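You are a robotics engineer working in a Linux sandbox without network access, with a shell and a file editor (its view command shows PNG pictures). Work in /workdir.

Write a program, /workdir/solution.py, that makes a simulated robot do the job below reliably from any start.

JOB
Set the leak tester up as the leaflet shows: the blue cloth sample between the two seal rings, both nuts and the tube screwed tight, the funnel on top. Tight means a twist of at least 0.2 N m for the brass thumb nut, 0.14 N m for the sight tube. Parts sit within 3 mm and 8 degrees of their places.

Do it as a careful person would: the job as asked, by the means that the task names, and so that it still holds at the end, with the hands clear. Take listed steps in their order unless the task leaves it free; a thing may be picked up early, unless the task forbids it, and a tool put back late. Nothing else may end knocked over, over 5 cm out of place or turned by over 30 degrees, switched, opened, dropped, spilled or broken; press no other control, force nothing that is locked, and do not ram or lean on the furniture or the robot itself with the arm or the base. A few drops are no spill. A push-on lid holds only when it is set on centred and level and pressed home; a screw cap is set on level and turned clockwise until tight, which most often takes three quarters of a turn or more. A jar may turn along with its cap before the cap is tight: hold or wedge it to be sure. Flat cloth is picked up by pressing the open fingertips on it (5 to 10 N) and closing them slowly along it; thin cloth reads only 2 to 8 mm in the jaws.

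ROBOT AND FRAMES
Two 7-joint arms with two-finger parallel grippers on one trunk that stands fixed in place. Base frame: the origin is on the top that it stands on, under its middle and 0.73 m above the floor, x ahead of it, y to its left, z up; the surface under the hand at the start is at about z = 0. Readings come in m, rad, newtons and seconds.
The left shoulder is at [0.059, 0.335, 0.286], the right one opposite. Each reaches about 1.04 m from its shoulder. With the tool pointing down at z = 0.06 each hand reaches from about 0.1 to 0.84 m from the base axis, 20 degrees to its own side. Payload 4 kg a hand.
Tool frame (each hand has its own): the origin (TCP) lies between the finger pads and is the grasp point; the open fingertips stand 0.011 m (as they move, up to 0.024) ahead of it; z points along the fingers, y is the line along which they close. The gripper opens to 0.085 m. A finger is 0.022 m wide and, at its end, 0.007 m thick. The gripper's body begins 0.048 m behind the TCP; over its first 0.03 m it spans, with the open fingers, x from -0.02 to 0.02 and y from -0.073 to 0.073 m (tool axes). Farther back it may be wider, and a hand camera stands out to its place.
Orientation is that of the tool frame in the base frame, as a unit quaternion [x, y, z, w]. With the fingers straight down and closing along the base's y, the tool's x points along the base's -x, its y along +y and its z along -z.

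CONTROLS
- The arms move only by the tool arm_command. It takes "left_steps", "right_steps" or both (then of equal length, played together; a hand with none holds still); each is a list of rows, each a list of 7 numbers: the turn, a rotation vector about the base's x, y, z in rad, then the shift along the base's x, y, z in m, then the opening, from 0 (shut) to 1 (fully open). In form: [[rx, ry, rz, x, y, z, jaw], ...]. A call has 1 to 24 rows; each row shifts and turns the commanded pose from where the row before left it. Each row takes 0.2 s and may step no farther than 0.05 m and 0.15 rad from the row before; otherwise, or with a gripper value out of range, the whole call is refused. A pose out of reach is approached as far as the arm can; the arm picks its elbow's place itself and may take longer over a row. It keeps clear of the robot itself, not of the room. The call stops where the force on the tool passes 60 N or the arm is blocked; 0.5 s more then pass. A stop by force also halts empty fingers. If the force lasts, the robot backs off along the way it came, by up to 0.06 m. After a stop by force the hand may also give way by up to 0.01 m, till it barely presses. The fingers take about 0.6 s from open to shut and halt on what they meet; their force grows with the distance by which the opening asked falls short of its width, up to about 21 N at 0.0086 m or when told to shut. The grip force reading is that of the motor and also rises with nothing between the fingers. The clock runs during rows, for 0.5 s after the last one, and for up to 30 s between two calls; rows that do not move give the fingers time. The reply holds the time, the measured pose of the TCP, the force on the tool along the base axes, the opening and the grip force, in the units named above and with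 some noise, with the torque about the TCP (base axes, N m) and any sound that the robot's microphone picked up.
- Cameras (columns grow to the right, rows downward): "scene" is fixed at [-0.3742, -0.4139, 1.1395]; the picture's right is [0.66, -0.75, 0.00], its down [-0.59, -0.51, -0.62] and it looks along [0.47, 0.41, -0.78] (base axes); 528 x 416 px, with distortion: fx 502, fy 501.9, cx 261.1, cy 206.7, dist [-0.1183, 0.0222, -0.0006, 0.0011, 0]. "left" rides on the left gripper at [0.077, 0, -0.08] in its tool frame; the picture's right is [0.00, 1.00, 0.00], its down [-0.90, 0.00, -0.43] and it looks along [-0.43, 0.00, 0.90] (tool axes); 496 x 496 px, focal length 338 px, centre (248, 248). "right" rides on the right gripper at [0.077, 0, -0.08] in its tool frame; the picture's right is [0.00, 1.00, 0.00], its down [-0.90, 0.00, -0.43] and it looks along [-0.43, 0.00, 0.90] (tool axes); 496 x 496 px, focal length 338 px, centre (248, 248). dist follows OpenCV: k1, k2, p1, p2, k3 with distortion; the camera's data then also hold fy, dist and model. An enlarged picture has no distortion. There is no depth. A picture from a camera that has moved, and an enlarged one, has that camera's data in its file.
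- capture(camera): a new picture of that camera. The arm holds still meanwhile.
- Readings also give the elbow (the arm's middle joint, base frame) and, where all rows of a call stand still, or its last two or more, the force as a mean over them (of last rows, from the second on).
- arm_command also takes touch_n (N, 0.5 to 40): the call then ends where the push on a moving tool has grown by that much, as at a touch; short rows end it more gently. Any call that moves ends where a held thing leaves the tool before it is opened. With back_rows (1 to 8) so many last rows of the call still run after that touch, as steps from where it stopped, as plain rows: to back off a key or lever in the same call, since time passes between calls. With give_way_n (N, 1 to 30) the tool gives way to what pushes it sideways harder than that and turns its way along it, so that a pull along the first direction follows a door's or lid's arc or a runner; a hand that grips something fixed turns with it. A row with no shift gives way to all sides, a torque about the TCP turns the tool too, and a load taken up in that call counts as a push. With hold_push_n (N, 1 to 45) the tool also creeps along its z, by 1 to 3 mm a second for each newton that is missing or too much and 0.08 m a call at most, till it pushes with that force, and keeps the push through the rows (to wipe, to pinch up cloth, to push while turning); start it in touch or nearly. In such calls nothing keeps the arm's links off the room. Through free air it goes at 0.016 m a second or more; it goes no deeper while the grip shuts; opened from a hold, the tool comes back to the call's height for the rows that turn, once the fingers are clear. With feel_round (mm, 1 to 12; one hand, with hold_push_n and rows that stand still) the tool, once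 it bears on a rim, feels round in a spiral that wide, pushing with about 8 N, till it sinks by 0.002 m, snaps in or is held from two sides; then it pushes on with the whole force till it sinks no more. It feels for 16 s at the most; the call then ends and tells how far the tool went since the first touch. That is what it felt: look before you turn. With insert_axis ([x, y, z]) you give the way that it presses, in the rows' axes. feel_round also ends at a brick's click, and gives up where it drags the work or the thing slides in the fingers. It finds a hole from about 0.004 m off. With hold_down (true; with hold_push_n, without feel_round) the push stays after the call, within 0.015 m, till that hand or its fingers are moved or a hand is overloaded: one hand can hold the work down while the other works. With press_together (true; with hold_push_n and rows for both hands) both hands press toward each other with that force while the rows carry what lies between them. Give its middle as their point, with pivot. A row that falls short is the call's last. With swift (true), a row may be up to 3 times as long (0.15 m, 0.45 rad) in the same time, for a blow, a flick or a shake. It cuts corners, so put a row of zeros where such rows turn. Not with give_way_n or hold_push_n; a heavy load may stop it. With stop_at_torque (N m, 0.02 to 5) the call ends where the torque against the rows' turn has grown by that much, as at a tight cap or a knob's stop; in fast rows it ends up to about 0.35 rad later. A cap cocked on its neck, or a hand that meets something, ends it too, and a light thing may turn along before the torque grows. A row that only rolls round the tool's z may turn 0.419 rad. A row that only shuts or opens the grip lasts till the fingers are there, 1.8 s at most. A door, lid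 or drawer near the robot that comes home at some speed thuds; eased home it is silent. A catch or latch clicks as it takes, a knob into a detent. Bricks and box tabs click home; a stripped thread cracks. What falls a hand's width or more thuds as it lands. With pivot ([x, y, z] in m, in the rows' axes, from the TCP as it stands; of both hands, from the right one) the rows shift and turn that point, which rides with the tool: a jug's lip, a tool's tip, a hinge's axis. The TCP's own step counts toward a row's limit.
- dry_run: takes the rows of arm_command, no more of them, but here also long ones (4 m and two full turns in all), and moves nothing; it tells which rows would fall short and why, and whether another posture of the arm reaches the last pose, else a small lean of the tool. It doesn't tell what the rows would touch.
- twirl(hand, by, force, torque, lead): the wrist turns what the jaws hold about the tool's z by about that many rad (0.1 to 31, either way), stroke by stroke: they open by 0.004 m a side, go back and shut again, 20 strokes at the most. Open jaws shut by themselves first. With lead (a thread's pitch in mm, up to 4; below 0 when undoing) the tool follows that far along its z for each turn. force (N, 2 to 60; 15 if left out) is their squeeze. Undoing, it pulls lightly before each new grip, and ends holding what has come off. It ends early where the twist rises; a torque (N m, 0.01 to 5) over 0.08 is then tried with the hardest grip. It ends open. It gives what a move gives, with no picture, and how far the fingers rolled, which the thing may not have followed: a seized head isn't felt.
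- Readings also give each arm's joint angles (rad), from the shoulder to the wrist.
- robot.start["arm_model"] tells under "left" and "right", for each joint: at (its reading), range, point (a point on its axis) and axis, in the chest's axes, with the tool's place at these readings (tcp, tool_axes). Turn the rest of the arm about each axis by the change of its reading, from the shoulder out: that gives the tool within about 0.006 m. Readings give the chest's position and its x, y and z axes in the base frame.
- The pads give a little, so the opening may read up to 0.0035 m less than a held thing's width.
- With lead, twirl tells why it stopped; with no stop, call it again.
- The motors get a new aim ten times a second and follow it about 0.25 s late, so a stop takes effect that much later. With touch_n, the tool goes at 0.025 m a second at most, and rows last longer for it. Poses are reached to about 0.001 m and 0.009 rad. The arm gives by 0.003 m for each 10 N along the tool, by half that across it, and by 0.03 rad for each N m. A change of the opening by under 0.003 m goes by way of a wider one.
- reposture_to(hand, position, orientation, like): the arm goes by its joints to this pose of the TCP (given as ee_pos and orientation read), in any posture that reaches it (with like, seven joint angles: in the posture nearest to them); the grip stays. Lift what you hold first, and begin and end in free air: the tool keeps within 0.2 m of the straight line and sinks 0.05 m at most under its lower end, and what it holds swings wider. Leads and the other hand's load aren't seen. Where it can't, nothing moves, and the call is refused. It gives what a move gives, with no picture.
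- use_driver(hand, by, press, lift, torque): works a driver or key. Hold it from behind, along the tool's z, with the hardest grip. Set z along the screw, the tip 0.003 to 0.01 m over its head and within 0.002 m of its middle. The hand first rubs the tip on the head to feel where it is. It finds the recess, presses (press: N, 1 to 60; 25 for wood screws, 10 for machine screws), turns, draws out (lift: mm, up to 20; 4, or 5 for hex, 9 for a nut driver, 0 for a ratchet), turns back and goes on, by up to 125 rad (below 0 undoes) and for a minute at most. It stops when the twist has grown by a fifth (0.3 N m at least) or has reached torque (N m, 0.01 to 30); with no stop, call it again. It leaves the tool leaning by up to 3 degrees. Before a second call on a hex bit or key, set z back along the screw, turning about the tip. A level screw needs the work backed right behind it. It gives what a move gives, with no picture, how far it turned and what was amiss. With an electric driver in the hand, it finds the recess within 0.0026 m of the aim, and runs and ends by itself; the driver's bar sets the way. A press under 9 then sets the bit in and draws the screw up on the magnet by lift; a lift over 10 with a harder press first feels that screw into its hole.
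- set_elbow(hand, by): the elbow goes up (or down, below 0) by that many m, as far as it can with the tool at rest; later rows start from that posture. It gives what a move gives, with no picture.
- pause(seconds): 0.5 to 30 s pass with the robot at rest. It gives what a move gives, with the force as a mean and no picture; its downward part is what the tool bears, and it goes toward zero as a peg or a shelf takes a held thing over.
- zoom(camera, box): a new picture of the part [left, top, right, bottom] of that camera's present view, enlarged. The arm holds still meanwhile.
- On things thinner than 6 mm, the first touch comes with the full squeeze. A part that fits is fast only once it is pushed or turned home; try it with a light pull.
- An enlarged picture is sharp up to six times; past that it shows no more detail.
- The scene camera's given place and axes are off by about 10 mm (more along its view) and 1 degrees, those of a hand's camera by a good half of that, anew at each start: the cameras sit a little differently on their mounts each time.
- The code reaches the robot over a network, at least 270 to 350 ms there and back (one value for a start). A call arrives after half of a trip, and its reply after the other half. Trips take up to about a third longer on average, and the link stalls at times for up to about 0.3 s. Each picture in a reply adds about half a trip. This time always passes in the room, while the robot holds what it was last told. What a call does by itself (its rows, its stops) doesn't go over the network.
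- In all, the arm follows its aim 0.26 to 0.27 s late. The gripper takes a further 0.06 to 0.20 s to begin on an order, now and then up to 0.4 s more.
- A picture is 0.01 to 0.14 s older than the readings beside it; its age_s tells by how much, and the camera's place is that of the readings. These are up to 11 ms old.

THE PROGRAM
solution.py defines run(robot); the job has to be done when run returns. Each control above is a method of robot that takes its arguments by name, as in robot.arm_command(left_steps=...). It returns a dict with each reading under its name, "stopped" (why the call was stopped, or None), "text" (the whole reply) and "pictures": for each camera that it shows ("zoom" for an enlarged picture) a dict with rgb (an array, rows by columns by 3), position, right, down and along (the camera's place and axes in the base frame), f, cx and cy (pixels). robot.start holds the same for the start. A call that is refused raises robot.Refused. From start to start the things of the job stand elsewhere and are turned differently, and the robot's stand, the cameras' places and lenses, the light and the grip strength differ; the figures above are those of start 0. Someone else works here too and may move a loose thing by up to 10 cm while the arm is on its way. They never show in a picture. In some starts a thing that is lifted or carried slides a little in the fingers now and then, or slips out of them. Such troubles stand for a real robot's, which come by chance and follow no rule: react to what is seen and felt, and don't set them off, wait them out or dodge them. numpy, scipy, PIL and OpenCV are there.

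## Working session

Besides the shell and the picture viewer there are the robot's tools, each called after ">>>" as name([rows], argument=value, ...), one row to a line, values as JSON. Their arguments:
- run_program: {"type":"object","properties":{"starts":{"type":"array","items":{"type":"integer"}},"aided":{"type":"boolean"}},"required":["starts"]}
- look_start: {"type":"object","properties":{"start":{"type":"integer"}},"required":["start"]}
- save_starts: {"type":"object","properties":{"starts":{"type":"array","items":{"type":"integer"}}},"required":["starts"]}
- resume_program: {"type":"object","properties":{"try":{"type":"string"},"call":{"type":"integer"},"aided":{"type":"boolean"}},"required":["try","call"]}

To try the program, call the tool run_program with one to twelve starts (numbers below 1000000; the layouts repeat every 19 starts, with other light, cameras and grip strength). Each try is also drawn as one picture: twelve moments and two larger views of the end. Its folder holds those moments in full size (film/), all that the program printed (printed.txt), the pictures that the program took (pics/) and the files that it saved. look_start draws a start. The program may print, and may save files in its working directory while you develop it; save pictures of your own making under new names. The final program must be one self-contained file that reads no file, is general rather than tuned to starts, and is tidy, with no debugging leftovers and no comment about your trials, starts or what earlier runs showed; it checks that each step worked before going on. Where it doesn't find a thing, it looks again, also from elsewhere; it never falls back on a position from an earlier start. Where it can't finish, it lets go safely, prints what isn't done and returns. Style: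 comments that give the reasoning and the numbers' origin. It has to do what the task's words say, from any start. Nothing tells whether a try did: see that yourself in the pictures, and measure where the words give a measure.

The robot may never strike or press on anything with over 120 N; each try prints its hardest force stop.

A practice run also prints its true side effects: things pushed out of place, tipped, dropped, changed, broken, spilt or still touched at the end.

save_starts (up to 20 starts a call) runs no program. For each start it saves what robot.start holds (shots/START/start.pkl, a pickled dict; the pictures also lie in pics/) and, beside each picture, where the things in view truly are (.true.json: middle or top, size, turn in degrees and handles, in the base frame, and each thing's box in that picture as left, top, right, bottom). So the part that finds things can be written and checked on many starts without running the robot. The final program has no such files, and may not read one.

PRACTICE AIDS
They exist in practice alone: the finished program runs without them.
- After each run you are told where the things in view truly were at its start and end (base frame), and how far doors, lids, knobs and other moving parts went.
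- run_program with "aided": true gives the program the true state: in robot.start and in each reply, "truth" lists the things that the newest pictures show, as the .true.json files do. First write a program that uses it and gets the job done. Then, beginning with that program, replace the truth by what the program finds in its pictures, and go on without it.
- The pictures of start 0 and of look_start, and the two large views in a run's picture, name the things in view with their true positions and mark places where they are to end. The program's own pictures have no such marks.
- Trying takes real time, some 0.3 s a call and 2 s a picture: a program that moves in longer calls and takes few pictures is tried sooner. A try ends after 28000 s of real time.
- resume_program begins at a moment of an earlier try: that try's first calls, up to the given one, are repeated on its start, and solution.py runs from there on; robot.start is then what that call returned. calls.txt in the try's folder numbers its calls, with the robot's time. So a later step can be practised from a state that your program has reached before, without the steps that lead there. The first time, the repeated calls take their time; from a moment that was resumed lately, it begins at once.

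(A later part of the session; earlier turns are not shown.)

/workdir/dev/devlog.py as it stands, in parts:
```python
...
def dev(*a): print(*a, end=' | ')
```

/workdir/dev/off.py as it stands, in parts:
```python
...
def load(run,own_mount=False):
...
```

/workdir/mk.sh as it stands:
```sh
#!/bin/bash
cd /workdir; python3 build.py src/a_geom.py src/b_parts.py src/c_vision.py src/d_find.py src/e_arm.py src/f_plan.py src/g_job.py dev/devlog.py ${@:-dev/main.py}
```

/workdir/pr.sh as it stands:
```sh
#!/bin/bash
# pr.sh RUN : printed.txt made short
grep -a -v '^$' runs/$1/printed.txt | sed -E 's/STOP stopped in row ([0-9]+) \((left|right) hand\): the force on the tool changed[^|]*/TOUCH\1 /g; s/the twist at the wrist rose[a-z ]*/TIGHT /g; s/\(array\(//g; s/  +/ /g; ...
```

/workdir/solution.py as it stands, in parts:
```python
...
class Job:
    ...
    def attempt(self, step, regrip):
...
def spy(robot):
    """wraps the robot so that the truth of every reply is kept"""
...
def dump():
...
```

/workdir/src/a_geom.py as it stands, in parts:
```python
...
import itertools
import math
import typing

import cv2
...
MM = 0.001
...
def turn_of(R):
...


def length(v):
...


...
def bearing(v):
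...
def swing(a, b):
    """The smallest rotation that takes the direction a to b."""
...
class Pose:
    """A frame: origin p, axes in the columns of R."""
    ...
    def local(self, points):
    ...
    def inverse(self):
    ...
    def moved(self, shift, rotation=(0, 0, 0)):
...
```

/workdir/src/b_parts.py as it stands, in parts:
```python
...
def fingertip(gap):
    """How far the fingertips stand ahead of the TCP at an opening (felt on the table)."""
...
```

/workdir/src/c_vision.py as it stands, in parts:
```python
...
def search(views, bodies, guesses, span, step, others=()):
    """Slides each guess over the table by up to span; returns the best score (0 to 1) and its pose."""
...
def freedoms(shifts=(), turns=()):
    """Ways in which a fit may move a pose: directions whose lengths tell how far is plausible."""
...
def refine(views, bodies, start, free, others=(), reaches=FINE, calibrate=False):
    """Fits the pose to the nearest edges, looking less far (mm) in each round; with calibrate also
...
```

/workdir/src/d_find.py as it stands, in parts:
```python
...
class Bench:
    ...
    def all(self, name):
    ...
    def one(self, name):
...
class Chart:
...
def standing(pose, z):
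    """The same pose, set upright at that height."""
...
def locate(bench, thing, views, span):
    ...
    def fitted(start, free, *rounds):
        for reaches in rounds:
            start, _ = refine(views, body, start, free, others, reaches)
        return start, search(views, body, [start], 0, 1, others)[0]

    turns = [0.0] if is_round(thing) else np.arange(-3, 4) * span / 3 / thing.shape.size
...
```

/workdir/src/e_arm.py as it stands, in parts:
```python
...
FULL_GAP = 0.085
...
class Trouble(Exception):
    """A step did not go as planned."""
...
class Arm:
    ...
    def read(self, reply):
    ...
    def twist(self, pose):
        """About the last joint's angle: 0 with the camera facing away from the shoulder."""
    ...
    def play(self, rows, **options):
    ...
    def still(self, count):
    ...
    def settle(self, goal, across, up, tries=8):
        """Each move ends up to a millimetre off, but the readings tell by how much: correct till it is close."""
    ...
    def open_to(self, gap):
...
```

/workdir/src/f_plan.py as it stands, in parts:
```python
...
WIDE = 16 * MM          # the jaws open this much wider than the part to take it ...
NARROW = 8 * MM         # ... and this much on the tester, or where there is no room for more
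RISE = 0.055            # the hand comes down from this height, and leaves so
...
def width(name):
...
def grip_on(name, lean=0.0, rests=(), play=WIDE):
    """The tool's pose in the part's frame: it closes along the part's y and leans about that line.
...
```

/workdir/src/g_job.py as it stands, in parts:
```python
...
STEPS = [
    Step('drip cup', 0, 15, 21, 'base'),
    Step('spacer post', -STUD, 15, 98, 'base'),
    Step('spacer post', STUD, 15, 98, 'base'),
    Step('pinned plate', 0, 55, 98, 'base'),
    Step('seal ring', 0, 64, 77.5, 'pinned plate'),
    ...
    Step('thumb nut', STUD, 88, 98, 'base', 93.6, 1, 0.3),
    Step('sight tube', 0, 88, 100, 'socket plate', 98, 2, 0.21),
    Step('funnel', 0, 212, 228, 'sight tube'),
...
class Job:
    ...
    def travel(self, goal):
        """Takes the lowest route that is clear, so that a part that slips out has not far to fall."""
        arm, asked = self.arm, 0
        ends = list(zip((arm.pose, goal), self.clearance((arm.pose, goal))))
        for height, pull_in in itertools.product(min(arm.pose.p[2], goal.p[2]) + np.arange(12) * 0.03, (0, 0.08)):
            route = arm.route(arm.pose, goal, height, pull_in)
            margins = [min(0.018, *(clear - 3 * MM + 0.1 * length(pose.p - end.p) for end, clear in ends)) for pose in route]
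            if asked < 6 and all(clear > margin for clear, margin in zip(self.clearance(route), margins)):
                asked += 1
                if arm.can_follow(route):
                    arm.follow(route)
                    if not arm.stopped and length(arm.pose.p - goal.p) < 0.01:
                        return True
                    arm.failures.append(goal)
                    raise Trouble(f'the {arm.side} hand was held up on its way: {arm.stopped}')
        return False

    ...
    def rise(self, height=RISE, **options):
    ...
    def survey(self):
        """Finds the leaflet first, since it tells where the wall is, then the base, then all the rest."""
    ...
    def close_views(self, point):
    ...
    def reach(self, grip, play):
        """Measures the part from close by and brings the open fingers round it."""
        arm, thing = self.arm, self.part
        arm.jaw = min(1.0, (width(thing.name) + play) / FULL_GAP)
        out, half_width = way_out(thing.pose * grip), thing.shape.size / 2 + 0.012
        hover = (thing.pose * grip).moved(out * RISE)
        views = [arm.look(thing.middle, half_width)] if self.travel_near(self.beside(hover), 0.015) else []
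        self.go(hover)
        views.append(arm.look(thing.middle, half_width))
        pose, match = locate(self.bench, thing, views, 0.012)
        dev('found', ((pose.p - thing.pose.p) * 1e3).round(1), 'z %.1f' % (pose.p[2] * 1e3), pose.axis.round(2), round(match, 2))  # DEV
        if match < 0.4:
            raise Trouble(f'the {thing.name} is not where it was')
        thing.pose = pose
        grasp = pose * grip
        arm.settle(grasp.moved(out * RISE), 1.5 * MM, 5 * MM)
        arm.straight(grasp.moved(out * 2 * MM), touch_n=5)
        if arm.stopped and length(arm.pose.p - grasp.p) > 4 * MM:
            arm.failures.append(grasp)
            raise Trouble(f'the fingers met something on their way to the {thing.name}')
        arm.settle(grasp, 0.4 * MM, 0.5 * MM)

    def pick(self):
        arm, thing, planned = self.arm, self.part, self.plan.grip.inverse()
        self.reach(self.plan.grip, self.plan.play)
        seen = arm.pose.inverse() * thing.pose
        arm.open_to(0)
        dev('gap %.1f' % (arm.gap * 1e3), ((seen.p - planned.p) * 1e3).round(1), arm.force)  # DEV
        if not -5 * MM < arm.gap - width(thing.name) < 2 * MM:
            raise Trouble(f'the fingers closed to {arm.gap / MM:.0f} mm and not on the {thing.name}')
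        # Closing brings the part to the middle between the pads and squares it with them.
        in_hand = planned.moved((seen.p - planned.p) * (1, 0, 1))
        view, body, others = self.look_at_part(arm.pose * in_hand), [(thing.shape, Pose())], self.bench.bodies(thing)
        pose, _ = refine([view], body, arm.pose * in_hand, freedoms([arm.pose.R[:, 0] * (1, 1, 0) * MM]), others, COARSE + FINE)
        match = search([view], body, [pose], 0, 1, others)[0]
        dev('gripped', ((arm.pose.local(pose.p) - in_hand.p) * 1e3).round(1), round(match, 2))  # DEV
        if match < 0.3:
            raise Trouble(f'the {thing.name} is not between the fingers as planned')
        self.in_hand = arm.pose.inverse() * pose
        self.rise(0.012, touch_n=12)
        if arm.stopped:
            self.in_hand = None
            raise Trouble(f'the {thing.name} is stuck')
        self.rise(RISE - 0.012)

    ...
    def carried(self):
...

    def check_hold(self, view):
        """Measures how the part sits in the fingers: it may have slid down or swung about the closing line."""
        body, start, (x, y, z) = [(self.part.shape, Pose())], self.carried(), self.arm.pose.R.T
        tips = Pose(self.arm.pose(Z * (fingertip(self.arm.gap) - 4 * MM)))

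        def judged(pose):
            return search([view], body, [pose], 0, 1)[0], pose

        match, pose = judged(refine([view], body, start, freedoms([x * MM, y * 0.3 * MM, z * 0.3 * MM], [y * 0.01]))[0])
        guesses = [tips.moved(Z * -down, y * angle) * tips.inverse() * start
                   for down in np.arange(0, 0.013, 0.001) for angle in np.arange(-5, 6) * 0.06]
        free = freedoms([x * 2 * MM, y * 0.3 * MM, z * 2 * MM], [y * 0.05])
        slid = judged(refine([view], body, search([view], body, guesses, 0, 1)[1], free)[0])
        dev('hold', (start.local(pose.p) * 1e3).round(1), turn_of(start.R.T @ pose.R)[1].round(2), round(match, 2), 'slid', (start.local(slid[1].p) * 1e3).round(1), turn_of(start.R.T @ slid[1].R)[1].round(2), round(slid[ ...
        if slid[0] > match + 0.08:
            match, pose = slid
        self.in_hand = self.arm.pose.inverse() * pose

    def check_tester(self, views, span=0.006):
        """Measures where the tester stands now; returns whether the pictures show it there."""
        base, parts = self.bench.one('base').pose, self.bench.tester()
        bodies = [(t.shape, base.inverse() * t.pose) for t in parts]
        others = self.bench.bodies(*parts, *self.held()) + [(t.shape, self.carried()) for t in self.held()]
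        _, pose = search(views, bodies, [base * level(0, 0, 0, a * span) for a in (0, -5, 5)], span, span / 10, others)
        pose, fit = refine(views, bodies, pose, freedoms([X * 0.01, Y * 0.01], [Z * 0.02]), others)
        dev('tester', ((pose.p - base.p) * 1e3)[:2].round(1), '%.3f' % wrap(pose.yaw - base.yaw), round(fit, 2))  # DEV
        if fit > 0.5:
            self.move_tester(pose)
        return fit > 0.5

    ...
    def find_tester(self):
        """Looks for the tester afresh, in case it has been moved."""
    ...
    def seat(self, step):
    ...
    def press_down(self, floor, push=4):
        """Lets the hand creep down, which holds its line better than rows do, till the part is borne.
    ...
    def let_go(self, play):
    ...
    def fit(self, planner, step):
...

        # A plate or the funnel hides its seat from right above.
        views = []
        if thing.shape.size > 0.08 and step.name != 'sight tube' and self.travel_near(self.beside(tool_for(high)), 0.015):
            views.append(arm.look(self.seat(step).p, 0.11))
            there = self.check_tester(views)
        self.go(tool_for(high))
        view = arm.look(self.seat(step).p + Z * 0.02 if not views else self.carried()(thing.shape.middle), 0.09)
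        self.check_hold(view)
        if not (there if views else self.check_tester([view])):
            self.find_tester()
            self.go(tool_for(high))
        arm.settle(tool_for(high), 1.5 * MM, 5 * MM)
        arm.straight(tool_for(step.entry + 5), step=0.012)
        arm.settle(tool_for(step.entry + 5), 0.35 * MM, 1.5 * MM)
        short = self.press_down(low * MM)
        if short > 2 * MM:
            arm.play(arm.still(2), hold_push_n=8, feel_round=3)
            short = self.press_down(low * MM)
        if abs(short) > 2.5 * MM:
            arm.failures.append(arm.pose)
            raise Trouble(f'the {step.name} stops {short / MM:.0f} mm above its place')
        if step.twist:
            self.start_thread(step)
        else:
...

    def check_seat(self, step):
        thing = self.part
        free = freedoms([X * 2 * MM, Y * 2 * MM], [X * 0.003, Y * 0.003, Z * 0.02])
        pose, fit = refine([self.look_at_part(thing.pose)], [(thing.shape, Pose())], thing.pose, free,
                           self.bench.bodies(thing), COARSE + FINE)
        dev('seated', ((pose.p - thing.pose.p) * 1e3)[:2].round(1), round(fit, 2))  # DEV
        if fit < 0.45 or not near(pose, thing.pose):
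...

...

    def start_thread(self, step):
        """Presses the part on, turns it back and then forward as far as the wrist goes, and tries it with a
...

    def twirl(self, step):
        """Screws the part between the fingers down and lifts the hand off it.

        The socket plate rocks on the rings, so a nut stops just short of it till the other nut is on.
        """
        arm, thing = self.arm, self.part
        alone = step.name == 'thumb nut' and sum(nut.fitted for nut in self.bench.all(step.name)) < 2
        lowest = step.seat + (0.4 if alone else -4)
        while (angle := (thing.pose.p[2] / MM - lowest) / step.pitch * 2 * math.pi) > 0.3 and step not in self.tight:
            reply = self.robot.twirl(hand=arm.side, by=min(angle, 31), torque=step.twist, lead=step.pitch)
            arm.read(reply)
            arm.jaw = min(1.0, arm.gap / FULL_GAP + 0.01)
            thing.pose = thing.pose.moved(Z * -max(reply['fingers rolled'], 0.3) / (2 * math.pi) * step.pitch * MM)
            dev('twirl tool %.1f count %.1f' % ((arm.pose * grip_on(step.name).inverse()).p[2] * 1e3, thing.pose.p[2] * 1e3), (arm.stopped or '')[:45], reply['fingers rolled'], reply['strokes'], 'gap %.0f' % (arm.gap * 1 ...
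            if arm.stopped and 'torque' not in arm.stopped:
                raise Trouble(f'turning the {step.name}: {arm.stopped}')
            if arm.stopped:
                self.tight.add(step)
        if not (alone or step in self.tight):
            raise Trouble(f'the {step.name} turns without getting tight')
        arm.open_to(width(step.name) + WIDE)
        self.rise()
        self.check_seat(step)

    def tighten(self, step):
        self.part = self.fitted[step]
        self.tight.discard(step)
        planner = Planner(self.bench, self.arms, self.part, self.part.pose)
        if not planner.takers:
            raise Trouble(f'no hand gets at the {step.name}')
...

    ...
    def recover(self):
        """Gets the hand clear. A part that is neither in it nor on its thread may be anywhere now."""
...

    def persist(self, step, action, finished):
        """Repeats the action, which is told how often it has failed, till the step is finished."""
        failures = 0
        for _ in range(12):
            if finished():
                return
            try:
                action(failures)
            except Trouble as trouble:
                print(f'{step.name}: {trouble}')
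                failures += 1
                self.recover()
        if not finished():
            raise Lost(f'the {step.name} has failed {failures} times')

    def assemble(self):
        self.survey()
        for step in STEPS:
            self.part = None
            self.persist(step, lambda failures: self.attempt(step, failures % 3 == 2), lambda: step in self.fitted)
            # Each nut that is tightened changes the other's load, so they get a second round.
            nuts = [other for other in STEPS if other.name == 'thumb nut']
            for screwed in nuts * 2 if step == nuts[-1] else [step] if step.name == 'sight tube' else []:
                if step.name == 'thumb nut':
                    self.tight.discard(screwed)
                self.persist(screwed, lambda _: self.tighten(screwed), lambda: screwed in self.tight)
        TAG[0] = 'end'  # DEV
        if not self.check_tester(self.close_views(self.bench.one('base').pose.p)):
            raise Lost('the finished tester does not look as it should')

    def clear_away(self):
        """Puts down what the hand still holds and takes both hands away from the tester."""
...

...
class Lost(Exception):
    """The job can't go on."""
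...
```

```bash
cd /workdir && F='s/\| gap[^|]*//g; s/\| gripped[^|]*//g; s/STOP stopped in row . \((left|right) hand\): (the torque grew|it sank)[^|]*/S/g; s/\| spun[^|]*//g; s/\| twirl[^|T]*\|/|/g'; ./pr.sh 013_start51 | sed -E "$F" | sed -E 's/ slid [^|]*//g' | cut -c1-420 | tail -n +2 | grep -av "^2058\|^2125"
```

```text
146 drip cup right cost 0.4 lean 0.0 | found [0.7 1. 1.2] z 1.2 [-0.01 -0.02 1.] 0.79 | hold [-0.3 0.2 -0.1] 0.01 0.63| tester [-0.6 -0.2] -0.001 0.96 | press 16.0 [-0.4 -1.2 4.6] | seated [0.2 -0.9] 0.81 | 
246 spacer post right cost 0.1 lean 0.0 | found [-0.1 0.1 0.] z 0.0 [0. 0. 1.] 0.7 | hold [-0.2 0.3 0.2] -0.01 0.77| tester [0.1 0.] -0.003 0.71 | press 15.3 [-1.7 -0.6 4.4] | seated [0.1 0.3] 0.93 | 
316 spacer post right cost 0.2 lean 0.0 | found [-0.2 -0.1 -0.7] z -0.7 [0.01 0. 1.] 0.68 | hold [0.3 0.1 0.2] -0.03 0.68| tester [0.5 0.] 0.001 0.76 | press 17.4 [-2.3 -2.6 0.8] | S| press 14.3 [-0.6 -1.7 4.9] | seated [-0.6 -0.5] 0.95 | 
390 pinned plate left relay cost 4.8 lean 0.7 | found [0.4 0.1 0.] z 0.0 [0. -0. 1.] 0.83 | hold [-0.7 -0.4 -0.1] 0.01 0.71| press 0.2 [0.2 -0.9 2.6] | 
448 pinned plate right cost 0.7 lean 0.0 | found [0.1 0.3 0.] z 0.0 [0. 0. 1.] 0.87 | tester [0.1 0.] 0.002 0.74 | hold [0.2 0.1 0.1] 0.0 0.75| press 55.3 [0.6 -1.3 4.7] | seated [-0.5 -0.1] 0.93 | 
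524 seal ring right cost 0.4 lean 0.0 | found [-0.6 -0.6 0.] z 16.0 [-0. 0. 1.] 0.66 | hold [0.4 0.2 0.3] 0.01 0.7| tester [0.1 -0.9] 0.002 0.67 | press 63.6 [-1.1 -1.2 4.] | seated [0.6 0.9] 0.91 | 
585 sample hoop left cost 0.6 lean 0.0 | found [-0.2 -0.2 0.] z 16.0 [-0. -0. 1.] 0.95 | hold [-0.1 -0.4 0.] 0.0 0.75| tester [0.6 0.2] -0.003 0.75 | press 69.3 [-0.1 0.3 4.8] | seated [0.6 -0.3] 0.91 | 
650 seal ring left cost 0.3 lean 0.0 | found [-0.4 -0.1 0.] z 16.0 [0. 0. 1.] 0.82 | hold [0.2 -0.4 0.2] 0.01 0.72| tester [-0.3 0.2] -0.002 0.84 | press 73.6 [-0.6 -0.5 5.1] | seated [1.2 -0.2] 0.92 | 
715 socket plate left cost 0.3 lean 0.0 | found [-0. 0.9 0.] z 0.0 [0. -0. 1.] 0.77 | tester [-0.4 -0.4] 0.003 0.81 | hold [0.3 0.3 -0.5] 0 0.29| press 83.8 [0.9 -0.7 3.] | S| press 79.5 [0.5 0.2 1.4] | seated [-0.8 0.7] 0.78 | 
785 thumb nut left cost 0.0 lean 0.0 | found [0. 0.1 0.] z 0.0 [-0. 0. 1.] 0.44 | thumb nut: the thumb nut is not between the fingers as planned
find thumb nut [[0.537, 0.38 , 0.007]), 1.0, 1.07), [0.409, 0.2 , 0.007]), 1.0, 1.07)] | 
831 thumb nut left cost 0.0 lean 0.0 | found [0.3 -0.3 0.] z 0.0 [0. -0. 1.] 0.46 | thumb nut: the thumb nut is not between the fingers as planned
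find thumb nut [[0.537, 0.38 , 0.007]), 1.0, 1.07), [0.409, 0.199, 0.007]), 1.0, 1.03)] | 
880 thumb nut left cost 0.0 lean 0.0 | found [0.3 -0.4 0.] z 0.0 [-0. 0. 1.] 0.42 | hold [-0. -0.2 0.] 0 0.42| press -1.2 [-0.6 -1.2 1.5] | 
933 thumb nut left cost 0.0 lean 0.0 | found [0.8 -0.6 0.] z 0.0 [-0. 0. 1.] 0.48 | thumb nut: the thumb nut is not between the fingers as planned
find thumb nut [[0.537, 0.38 , 0.007]), 1.0, 1.07), [0.352, 0.176, 0.007]), 1.0, 1.09)] | 
981 thumb nut left cost 0.0 lean 0.0 | found [0. -0.8 0.] z 0.0 [-0. -0. 1.] 0.49 | hold [0.2 -0.4 -0.1] -0.01 0.49| tester [0. 0.3] -0.001 0.77 | press 93.4 [-4.5 0.6 4.5] | S| TOUCH4 | pull 92.0 [-0.5 1.9 -1.3] | twirl tool 87.3 count 88.4 15.376 6 gap 40 | seated [0.3 1.3] 0.77 | 
1188 thumb nut left relay cost 3.1 lean 0.3 | found [0.2 0.3 0.] z 0.0 [-0. 0. 1.] 0.45 | hold [1.9 -0.3 -1.1] -0.01 0.62| press 1.0 [-0.5 -0.3 3.3] | 
1258 thumb nut left cost 0.0 lean 0.0 | found [-0.9 0.7 0.] z 0.0 [0. 0. 1.] 0.47 | thumb nut: the thumb nut is not between the fingers as planned
find thumb nut [[0.348, 0.176, 0.007]), 1.0, 1.05)] | 
1290 thumb nut left cost 0.0 lean 0.0 | found [-0.1 -0.5 0.] z 0.0 [0. 0. 1.] 0.47 | hold [-0.1 -0.3 -0.3] -0.01 0.5| tester [-0.1 0.3] -0.002 0.75 | press 93.3 [-2.5 0.8 3.2] | S| TOUCH4 | pull 93.0 [0.4 -0.5 -0.4] | twirl tool 89.7 count 89.3 9.599 7 gap 40 | twirl tool 88.2 count 86.7 TIGHT 6.754 7 gap 40 | seated [-0.3 1.2] 0.82 | 
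1608 tighten left | found [-0.7 -0.5 0.] z 88.4 [0. -0. 1.] 0.41 | thumb nut: turning the thumb nut: it turns too hard, or the strokes slip, at about 0.25 N m
1660 tighten left | found [0.3 -0.2 0.] z 88.0 [0. -0. 1.] 0.41 | twirl tool 86.7 count 87.5 TIGHT 2.653 4 gap 40 | seated [-0.1 -0.3] 0.8 | 
1712 tighten left | found [-0.4 -0.6 0.] z 86.7 [0. -0. 1.] 0.4 | twirl tool 85.3 count 86.3 TIGHT 3.107 4 gap 40 | seated [0.8 0.8] 0.8 | 
1761 tighten left | found [0. 0.6 0.] z 87.5 [0. -0. 1.] 0.4 | thumb nut: the thumb nut is not where it was
1774 tighten left | found [1.2 -1.9 3.6] z 91.2 [-0.04 0.07 1.] 0.44 | twirl tool 90.9 count 90.9 TIGHT 1.606 4 gap 40 | seated [-1.9 0.9] 0.76 | 
1825 tighten left | found [-0.9 -0.8 0.] z 86.3 [0. 0. 1.] 0.39 | thumb nut: the thumb nut is not where it was
1838 tighten left | found [-0.6 -0.7 0.] z 86.3 [-0. -0. 1.] 0.45 | twirl tool 83.2 count 85.5 TIGHT 4.835 5 gap 41 | seated [1.4 0.7] 0.82 | 
1908 sight tube left cost 0.0 lean 0.0 | found [0. -0.3 0.] z 8.0 [0. -0. 1.] 0.71 | hold [-0.5 0.1 0.] 0.0 0.74| tester [-0.4 -0.1] -0.001 0.62 | press 98.2 [-0.4 -0.4 3.8] | S| TOUCH4 | pull 92.2 [0.1 -1.3 0.1] | twirl tool 88.7 count 91.9 TIGHT 1.955 3 gap 45 | seated [-0.1 -1.8] 0.54 | 
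clock 2200.5 done 12
```

View /workdir/runs/013_start45/film.png

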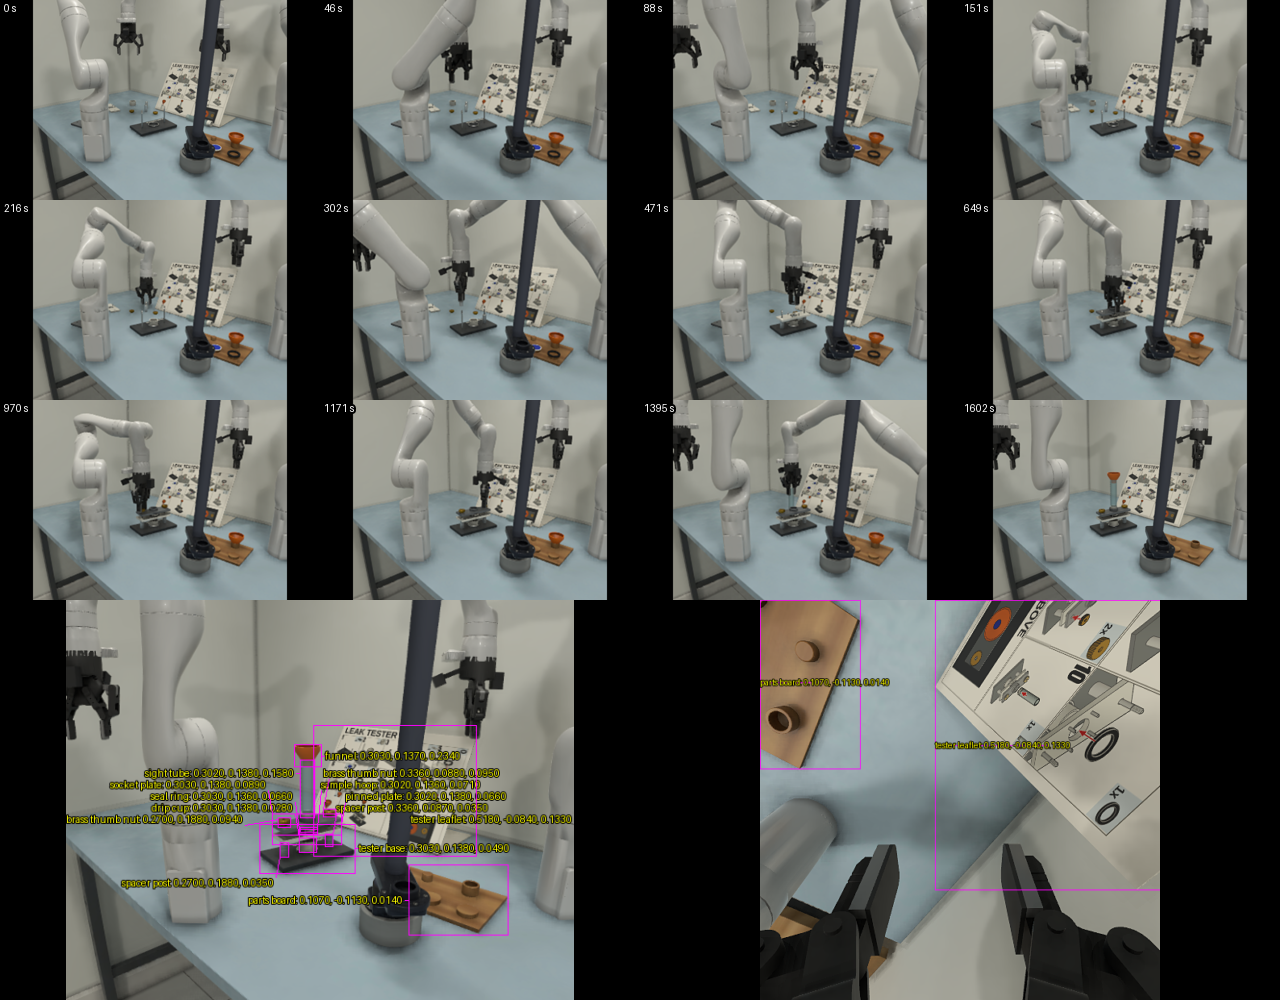

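```bash
cd /workdir && ls runs/013_start45 runs/013_start45/film; ls runs/013_start45/pics | wc -l; awk '{print $4}' runs/013_start45/calls.txt | sort | uniq -c; for s in 38 39 42 45 47 51; do stat -c '%y' runs/013_start$s/printed.txt; done; du -sh runs; df -h /workdir | tail -1
```

```text
runs/013_start45:
calls.txt
film
film.png
log.pkl
pics
printed.txt
solution.py

runs/013_start45/film:
00_0s.png
01_46s.png
02_88s.png
03_151s.png
04_216s.png
05_302s.png
06_471s.png
07_649s.png
08_970s.png
09_1171s.png
10_1395s.png
11_1602s.png
212
    416 arm_command
     13 capture
     84 dry_run
     12 twirl
     90 zoom
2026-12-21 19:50:33.864593194 +0000
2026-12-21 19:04:27.696497860 +0000
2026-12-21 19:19:36.584529184 +0000
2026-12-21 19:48:41.644589326 +0000
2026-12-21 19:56:04.028604573 +0000
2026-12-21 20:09:00.339049854 +0000
1002M	runs
/dev/vda        252G  2.5G   79G   3% /
```

```bash
cd /workdir && awk '$2>300 && $2<420' runs/013_start42/calls.txt | awk '{printf "%s %s | ", $2, substr($4,1,3)}'; echo; python3 - <<'E'
exec(open('/workdir/dev/off.py').read())
for f in('e_arm',): exec(open(f'/workdir/src/{f}.py').read())
class R:
    def __init__(s,i): s.start=pickle.load(open(f'/workdir/shots/{i}/start.pkl','rb'))
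views,_=load('/workdir/runs/013_start42',True);arms={s:Arm(R(4),s) for s in('left','right')}
for v in views:
    if 'pick spacer' in v.tag and v.side=='right': print(v.i,v.tool.p.round(3),'cam side %.2f twist %.2f'%(bearing(v.tool.R[:,0]),arms[v.side].twist(v.tool)),v.tool.axis)
views,_=load('/workdir/runs/013_start39',True);arms={s:Arm(R(1),s) for s in('left','right')}
for v in views[-5:]: print(v.i,v.side,v.tool.p.round(3),'cam side %.2f twist %.2f'%(bearing(v.tool.R[:,0]),arms[v.side].twist(v.tool)),v.tool.axis)
E
```

```text
301.4 arm | 304.3 arm | 304.7 zoo | 305.7 dry | 311.0 arm | 311.5 dry | 317.2 arm | 321.2 arm | 321.5 zoo | 322.1 dry | 324.7 arm | 325.2 zoo | 327.2 arm | 328.3 arm | 329.5 arm | 330.7 arm | 331.7 arm | 332.8 arm | 334.0 arm | 335.1 arm | 336.1 arm | 337.2 arm | 338.4 arm | 339.4 arm | 340.5 arm | 341.6 arm | 342.8 arm | 343.9 arm | 345.0 arm | 346.8 arm | 348.4 arm | 349.6 arm | 350.0 dry | 353.3 arm | 353.6 cap | 354.3 dry | 359.6 arm | 359.9 cap | 361.6 dry | 365.3 arm | 365.6 zoo | 366.4 dry | 368.9 arm | 369.3 zoo | 371.4 arm | 372.5 arm | 373.6 arm | 374.8 arm | 375.9 arm | 377.0 arm | 378.1 arm | 379.2 arm | 380.3 arm | 381.4 arm | 382.5 arm | 383.6 arm | 384.7 arm | 385.8 arm | 386.9 arm | 387.9 arm | 389.0 arm | 390.9 arm | 392.2 arm | 393.6 arm | 394.0 dry | 397.3 arm | 397.7 cap | 398.4 dry | 403.7 arm | 404.1 cap | 405.7 dry | 409.6 arm | 409.9 zoo | 410.6 dry | 413.1 arm | 413.5 zoo | 415.5 arm | 416.9 arm | 418.2 arm | 
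32 [0.24 0.27 0.12] cam side 1.51 twist -0.23 [-0. -0. -1.]
33 [0.17 0.27 0.1 ] cam side 1.51 twist -0.12 [ 0.01 -0.   -1.  ]
36 [0.24 0.27 0.12] cam side 1.52 twist -0.25 [-0.01  0.   -1.  ]
37 [0.17 0.27 0.1 ] cam side 1.53 twist -0.14 [ 0. -0. -1.]
40 [0.24 0.27 0.12] cam side 1.53 twist -0.25 [ 0.01  0.   -1.  ]
41 [0.17 0.27 0.1 ] cam side 1.53 twist -0.15 [-0.01 -0.   -1.  ]
42 [0.17 0.27 0.05] cam side 1.74 twist -0.36 [-0.01 -0.   -1.  ]
44 [0.29 0.24 0.12] cam side 1.41 twist -0.23 [ 0.  0. -1.]
45 [0.23 0.25 0.1 ] cam side 1.42 twist -0.12 [ 0.  0. -1.]
46 [0.23 0.25 0.05] cam side 1.70 twist -0.40 [ 0.  0. -1.]
48 [0.29 0.24 0.12] cam side 1.39 twist -0.21 [-0.   -0.01 -1.  ]
49 [0.22 0.25 0.1 ] cam side 1.40 twist -0.10 [ 0.  0. -1.]
50 [0.23 0.25 0.04] cam side 1.62 twist -0.32 [ 0.  0. -1.]
52 [0.29 0.23 0.12] cam side 1.31 twist -0.12 [ 0.    0.01 -1.  ]
53 [0.23 0.25 0.1 ] cam side 1.31 twist -0.02 [-0. -0. -1.]
54 [0.23 0.25 0.05] cam side 1.55 twist -0.25 [-0.  0. -1.]
56 [0.29 0.23 0.12] cam side 1.28 twist -0.09 [ 0.  0. -1.]
57 [0.23 0.25 0.1 ] cam side 1.28 twist 0.02 [-0.   -0.01 -1.  ]
58 [0.23 0.25 0.05] cam side 1.29 twist 0.01 [ 0.01  0.01 -1.  ]
60 [0.29 0.23 0.12] cam side 1.27 twist -0.09 [ 0.  0. -1.]
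61 [0.22 0.25 0.1 ] cam side 1.27 twist 0.03 [ 0.  0. -1.]
62 [0.23 0.25 0.04] cam side 1.41 twist -0.11 [ 0.  0. -1.]
64 [0.29 0.23 0.12] cam side 1.30 twist -0.12 [ 0.  0. -1.]
65 [0.23 0.25 0.1 ] cam side 1.30 twist -0.01 [ 0.  0. -1.]
66 [0.23 0.25 0.05] cam side 1.56 twist -0.26 [ 0.  0. -1.]
68 [0.29 0.24 0.12] cam side 1.40 twist -0.21 [ 0. -0. -1.]
69 [0.23 0.25 0.1 ] cam side 1.40 twist -0.10 [ 0. -0. -1.]
70 [0.23 0.25 0.05] cam side 1.42 twist -0.12 [ 0.  0. -1.]
72 [0.29 0.24 0.12] cam side 1.40 twist -0.21 [ 0. -0. -1.]
73 [0.23 0.25 0.1 ] cam side 1.39 twist -0.10 [ 0. -0. -1.]
74 [0.23 0.25 0.05] cam side 1.66 twist -0.36 [ 0.  0. -1.]
76 [0.29 0.23 0.12] cam side 1.23 twist -0.04 [ 0. -0. -1.]
77 [0.23 0.25 0.1 ] cam side 1.23 twist 0.06 [ 0. -0. -1.]
78 [0.23 0.25 0.04] cam side 1.39 twist -0.10 [-0.  0. -1.]
6 left [0.32 0.55 0.31] cam side 0.70 twist 0.00 [ 0.2   0.16 -0.97]
7 left [0.17 0.16 0.23] cam side 0.46 twist -1.48 [-0.  0. -1.]
8 left [ 0.15 -0.    0.29] cam side -0.63 twist -0.67 [-0.  0. -1.]
9 left [0.25 0.07 0.23] cam side -1.64 twist 0.68 [-0. -0. -1.]
10 left [0.13 0.13 0.23] cam side -2.73 twist 1.48 [ 0.01  0.   -1.  ]
```

```bash
cd /workdir && cat > dev/ed.py <<'E'
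class Ed:
    def __init__(s,f): s.p='/workdir/src/'+f+'.py' if '/' not in f else f; s.s=open(s.p).read()
    def rep(s,a,b):
        assert s.s.count(a)==1,(s.s.count(a),a)
        s.s=s.s.replace(a,b); s.save()
    def between(s,a,b,new):
        i=s.s.index(a);j=s.s.index(b,i) if b else len(s.s)
        s.s=s.s[:i]+new+s.s[j:]; s.save()
    def save(s): open(s.p,'w').write(s.s)
E
python3 - <<'E'
exec(open('/workdir/dev/ed.py').read())
e=Ed('d_find')
e.rep("""        return start, search(views, body, [start], 0, 1, others)[0]
""","""        if not len(thing.shape.boxes):      # nothing shows how a round thing is spun
            start = Pose(start.p, swing(thing.pose.axis, start.axis) @ thing.pose.R)
        return start, search(views, body, [start], 0, 1, others)[0]
""")
e=Ed('g_job')
e.rep("'socket plate', 98, 2, 0.21)","'socket plate', 93.6, 2, 0.21)")
e.rep("""                    if not arm.stopped and length(arm.pose.p - goal.p) < 0.01:
                        return True
                    arm.failures.append(goal)
                    raise Trouble(f'the {arm.side} hand was held up on its way: {arm.stopped}')
""","""                    if length(arm.pose.p - goal.p) >= 0.01: dev('SHORT', ((arm.pose.p - goal.p) * 1e3).round(), arm.text[:150])  # DEV
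                    return not arm.stopped and length(arm.pose.p - goal.p) < 0.01
""")
e.rep("if match < 0.4:\n            raise Trouble(f'the {thing.name} is not where it was')","if match < 0.3:\n            raise Trouble(f'the {thing.name} is not where it was')")
e.between("        if arm.stopped and length(arm.pose.p - grasp.p) > 4 * MM:","        arm.settle(grasp, 0.4","""        if length(arm.pose.p - grasp.p) > (4 if arm.stopped else 6) * MM:
            arm.failures.append(grasp)
            raise Trouble(f'the fingers were held up on their way to the {thing.name}')
""")
e.between("        in_hand = planned.moved(","        self.rise(0.012, touch_n=12)","""        self.in_hand = planned.moved((seen.p - planned.p) * (1, 0, 1))
""")
e.between("    def check_hold(self, view):","    def check_tester",'''    def check_hold(self, view):
        """Measures how the part sits in the fingers. It may have slid down or swung about the closing
        line, or have been pushed along the pads before they closed. Returns whether it was recognised."""
        body, start, (x, y, z) = [(self.part.shape, Pose())], self.carried(), self.arm.pose.R.T
        tips = Pose(self.arm.pose(Z * (fingertip(self.arm.gap) - 4 * MM)))

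        def judged(pose):
            return search([view], body, [pose], 0, 1)[0], pose

        match, pose = judged(refine([view], body, start, freedoms([x * MM, y * 0.3 * MM, z * 0.3 * MM], [y * 0.01]))[0])
        guesses = [tips.moved(Z * -down, y * angle) * tips.inverse() * start
                   for down in np.arange(0, 0.016, 0.001) for angle in np.arange(-5, 6) * 0.06]
        guesses += [start.moved(np.cross(y, Z) * way) for way in np.arange(-0.5, 0.5, 0.01) * self.part.shape.size]
        free = freedoms([x * 2 * MM, y * 0.3 * MM, z * 2 * MM], [y * 0.05])
        slid = judged(refine([view], body, search([view], body, guesses, 0, 1)[1], free)[0])
        dev('hold', (start.local(pose.p) * 1e3).round(1), round(match, 2))  # DEV
        if slid[0] > match + 0.07: dev('slid', (start.local(slid[1].p) * 1e3).round(1), turn_of(start.R.T @ slid[1].R)[1].round(2), round(slid[0], 2))  # DEV
        if slid[0] > match + 0.17:      # by chance it scores up to 0.12 better
            match, pose = slid
        self.in_hand = self.arm.pose.inverse() * pose
        return match > 0.3

''')
e.rep("""        self.check_hold(view)
        if not (there""","""        if not self.check_hold(view) or length((self.in_hand.p - grip_on(step.name).inverse().p)[:2]) > 0.012:
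            raise Trouble(f'the {step.name} sits badly in the fingers')
        if not (there""")
e.between("        if short > 2 * MM:","    def check_seat",'''        if short > 2 * MM and step.twist:       # a thread's first turn catches on the rim; a twist lets it drop in
            arm.play([[0, 0, -0.15, 0, 0, 0, 0]] * 5 + arm.still(2), hold_push_n=4, insert_axis=[0, 0, -1])
            short = self.press_down(low * MM)
        if short > 2 * MM:
            arm.play(arm.still(2), hold_push_n=8, feel_round=3)
            short = self.press_down(low * MM)
        if abs(short) > 2.5 * MM:
            arm.failures.append(arm.pose)
            raise Trouble(f'the {step.name} stops {short / MM:.0f} mm above its place')
        if step.twist:
            thing.pose, thing.fitted = standing(self.seat(step), low * MM), True
            self.fitted[step], self.in_hand = thing, None
            self.twirl(step)
        else:
            self.let_go(NARROW)
            thing.pose, thing.fitted = self.seat(step) * spin, True
            self.rise(max(RISE, (high - step.seat) * MM))
            self.check_seat(step)

''')
e.between("    def start_thread","    def tighten",'''    def twirl(self, step):
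        """Screws the part between the fingers down and lifts the hand off it.

        The socket plate rocks on the rings, so a nut stops as it meets the plate till the other nut is on.
        """
        arm, thing = self.arm, self.part
        alone = step.name == 'thumb nut' and sum(nut.fitted for nut in self.bench.all(step.name)) < 2
        lowest, total = step.seat - (0.2 if alone else 5), 0.0
        while (angle := (thing.pose.p[2] / MM - lowest) / step.pitch * 2 * math.pi) > 0.5 and step not in self.tight:
            reply = self.robot.twirl(hand=arm.side, by=min(angle, 31), torque=step.twist, lead=step.pitch)
            arm.read(reply)
            arm.jaw = min(1.0, arm.gap / FULL_GAP + 0.01)
            total += reply['fingers rolled']
            thing.pose = thing.pose.moved(Z * -max(reply['fingers rolled'], 0.3) / (2 * math.pi) * step.pitch * MM)
            dev('twirl %.1f/%.1f' % ((arm.pose * grip_on(step.name).inverse()).p[2] * 1e3, thing.pose.p[2] * 1e3), (arm.stopped or '')[:70], round(reply['fingers rolled'], 1), reply['strokes'])  # DEV
            slips_at = re.search(r'at about ([\\d.]+) N m', arm.stopped or '')
            if 'rose to the torque' in (arm.stopped or '') or slips_at and float(slips_at[1]) > 0.8 * step.twist:
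                self.tight.add(step)
            elif arm.stopped:
                raise Trouble(f'turning the {step.name}: {arm.stopped}')
        if total > 1.5:     # more than the pads' give: it has turned, which changes the load on the other nut
            self.tight -= {other for other in STEPS if other.name == step.name and other != step}
        if not (alone or step in self.tight):
            raise Trouble(f'the {step.name} turns without getting tight')
        arm.open_to(width(step.name) + WIDE)
        self.rise()
        self.check_seat(step)

''')
e.rep("        self.tight.discard(step)\n        planner","        planner")
e.between("    def persist(","    def clear_away",'''    def persist(self, step, action, finished):
        """Repeats the action till the step is finished. After every second failure it is told to start afresh."""
        failures, afresh = 0, False
        for _ in range(14):
            try:
                if finished():
                    return
                action(step, afresh)
                afresh = False
            except Trouble as trouble:
                print(f'{step.name}: {trouble}')
                failures += 1
                afresh = failures % 2 == 0
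                self.recover()
        if not finished():
            raise Lost(f'the {step.name} has failed {failures} times')

    def assemble(self):
        self.survey()
        for step in STEPS:
            self.part = None
            self.persist(step, self.attempt, lambda: step in self.fitted)
            screwed = [other for other in STEPS if other.twist and other.name == step.name]
            for other in screwed * 3 if step in screwed[-1:] else ():
                self.persist(other, self.tighten, lambda: other in self.tight)
            self.tight.update(screwed if step in screwed[-1:] else ())      # three rounds leave nothing to gain
        TAG[0] = 'end'  # DEV
        if not self.check_tester(self.close_views(self.bench.one('base').pose.p)):
            raise Lost('the finished tester does not look as it should')

''')
e.rep("    def tighten(self, step):\n        self.part = self.fitted[step]\n","    def tighten(self, step, afresh):\n        self.part = self.fitted[step]\n        if afresh:\n            self.find_tester()\n")
e=Ed('a_geom');e.rep("import math\n","import math\nimport re\n")
E
./mk.sh; grep -n "def attempt" -A3 src/g_job.py
```

```text
449:    def attempt(self, step, regrip):
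450-        if not self.in_hand:
451-            if all(t.fitted for t in self.bench.all(step.name)) or self.part not in [None, *self.bench.things]:
452-                self.seek(step)
```

```bash
cd /workdir && python3 - <<'E'
exec(open('/workdir/dev/ed.py').read())
e=Ed('g_job')
e.rep("""    def attempt(self, step, regrip):
        if not self.in_hand:""","""    def attempt(self, step, afresh):
        regrip = afresh and self.in_hand
        if not self.in_hand:""")
e.rep("""        if total > 1.5: ""","""        if step in self.tight and thing.pose.p[2] > (step.seat + 2.5) * MM:
            self.undo(step)
            raise Trouble(f'the {step.name} binds before it is down')
        if total > 1.5: """)
e.rep("""    def tighten(""","""    def undo(self, step):
        \"\"\"Takes a part that has gone on crooked off its thread again.\"\"\"
        arm, thing = self.arm, self.part
        self.tight.discard(step)
        arm.read(self.robot.twirl(hand=arm.side, by=-20, torque=2 * step.twist, lead=-step.pitch))
        arm.open_to(0)
        self.rise(0.01, touch_n=8)
        if not arm.stopped:
            thing.fitted, self.in_hand = False, grip_on(step.name).inverse()
            del self.fitted[step]

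    def tighten(""")
e.rep("""                print(f'{step.name}: {trouble}')
""","""                print(f'{step.name}: {trouble}')
                NOTES.append(f'{self.robot.clock:.0f} {trouble}'.replace('the ', ''))  # DEV
""")
open('/workdir/dev/main.py','w').write('''

NOTES=[]
def run(robot):
    robot=spy(robot)
    np.set_printoptions(suppress=True,linewidth=200,legacy='1.25')
    job=Job(robot)
    try: job.run()
    except BaseException: NOTES.append(traceback.format_exc()[-400:]); print(traceback.format_exc())
    print('\\n'+' '*800+'fitted',len(job.fitted),'tight',len(job.tight),'; '.join(NOTES))
    dump()
''')
E
./mk.sh; OMP_NUM_THREADS=1 python3 dev/p1.py 0 | cut -c1-200; python3 - <<'E'
import ast,builtins,sys
src=open('/workdir/solution.py').read();t=ast.parse(src)
names={n.id for n in ast.walk(t) if isinstance(n,ast.Name) and isinstance(n.ctx,ast.Load)}
defs={n.id for n in ast.walk(t) if isinstance(n,ast.Name) and isinstance(n.ctx,ast.Store)}|{n.name for n in ast.walk(t) if isinstance(n,(ast.FunctionDef,ast.ClassDef))}|{a.arg for n in ast.walk(t) if isinstance(n,ast.arguments) for a in n.args+n.kwonlyargs+[x for x in (n.vararg,n.kwarg) if x]}|{(a.asname or a.name) for n in ast.walk(t) if isinstance(n,(ast.Import,ast.ImportFrom)) for a in n.names}|{n.name for n in ast.walk(t) if isinstance(n,ast.ExceptHandler)}
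print(names-defs-set(dir(builtins)))
E
```

```text
0 r0.0 r0.0 r0.0 l3.6/0.5>r0.6 r0.3 l0.6 l0.3 l0.2 l0.0 l0.0 l0.0 l0.0 6s
set()
```

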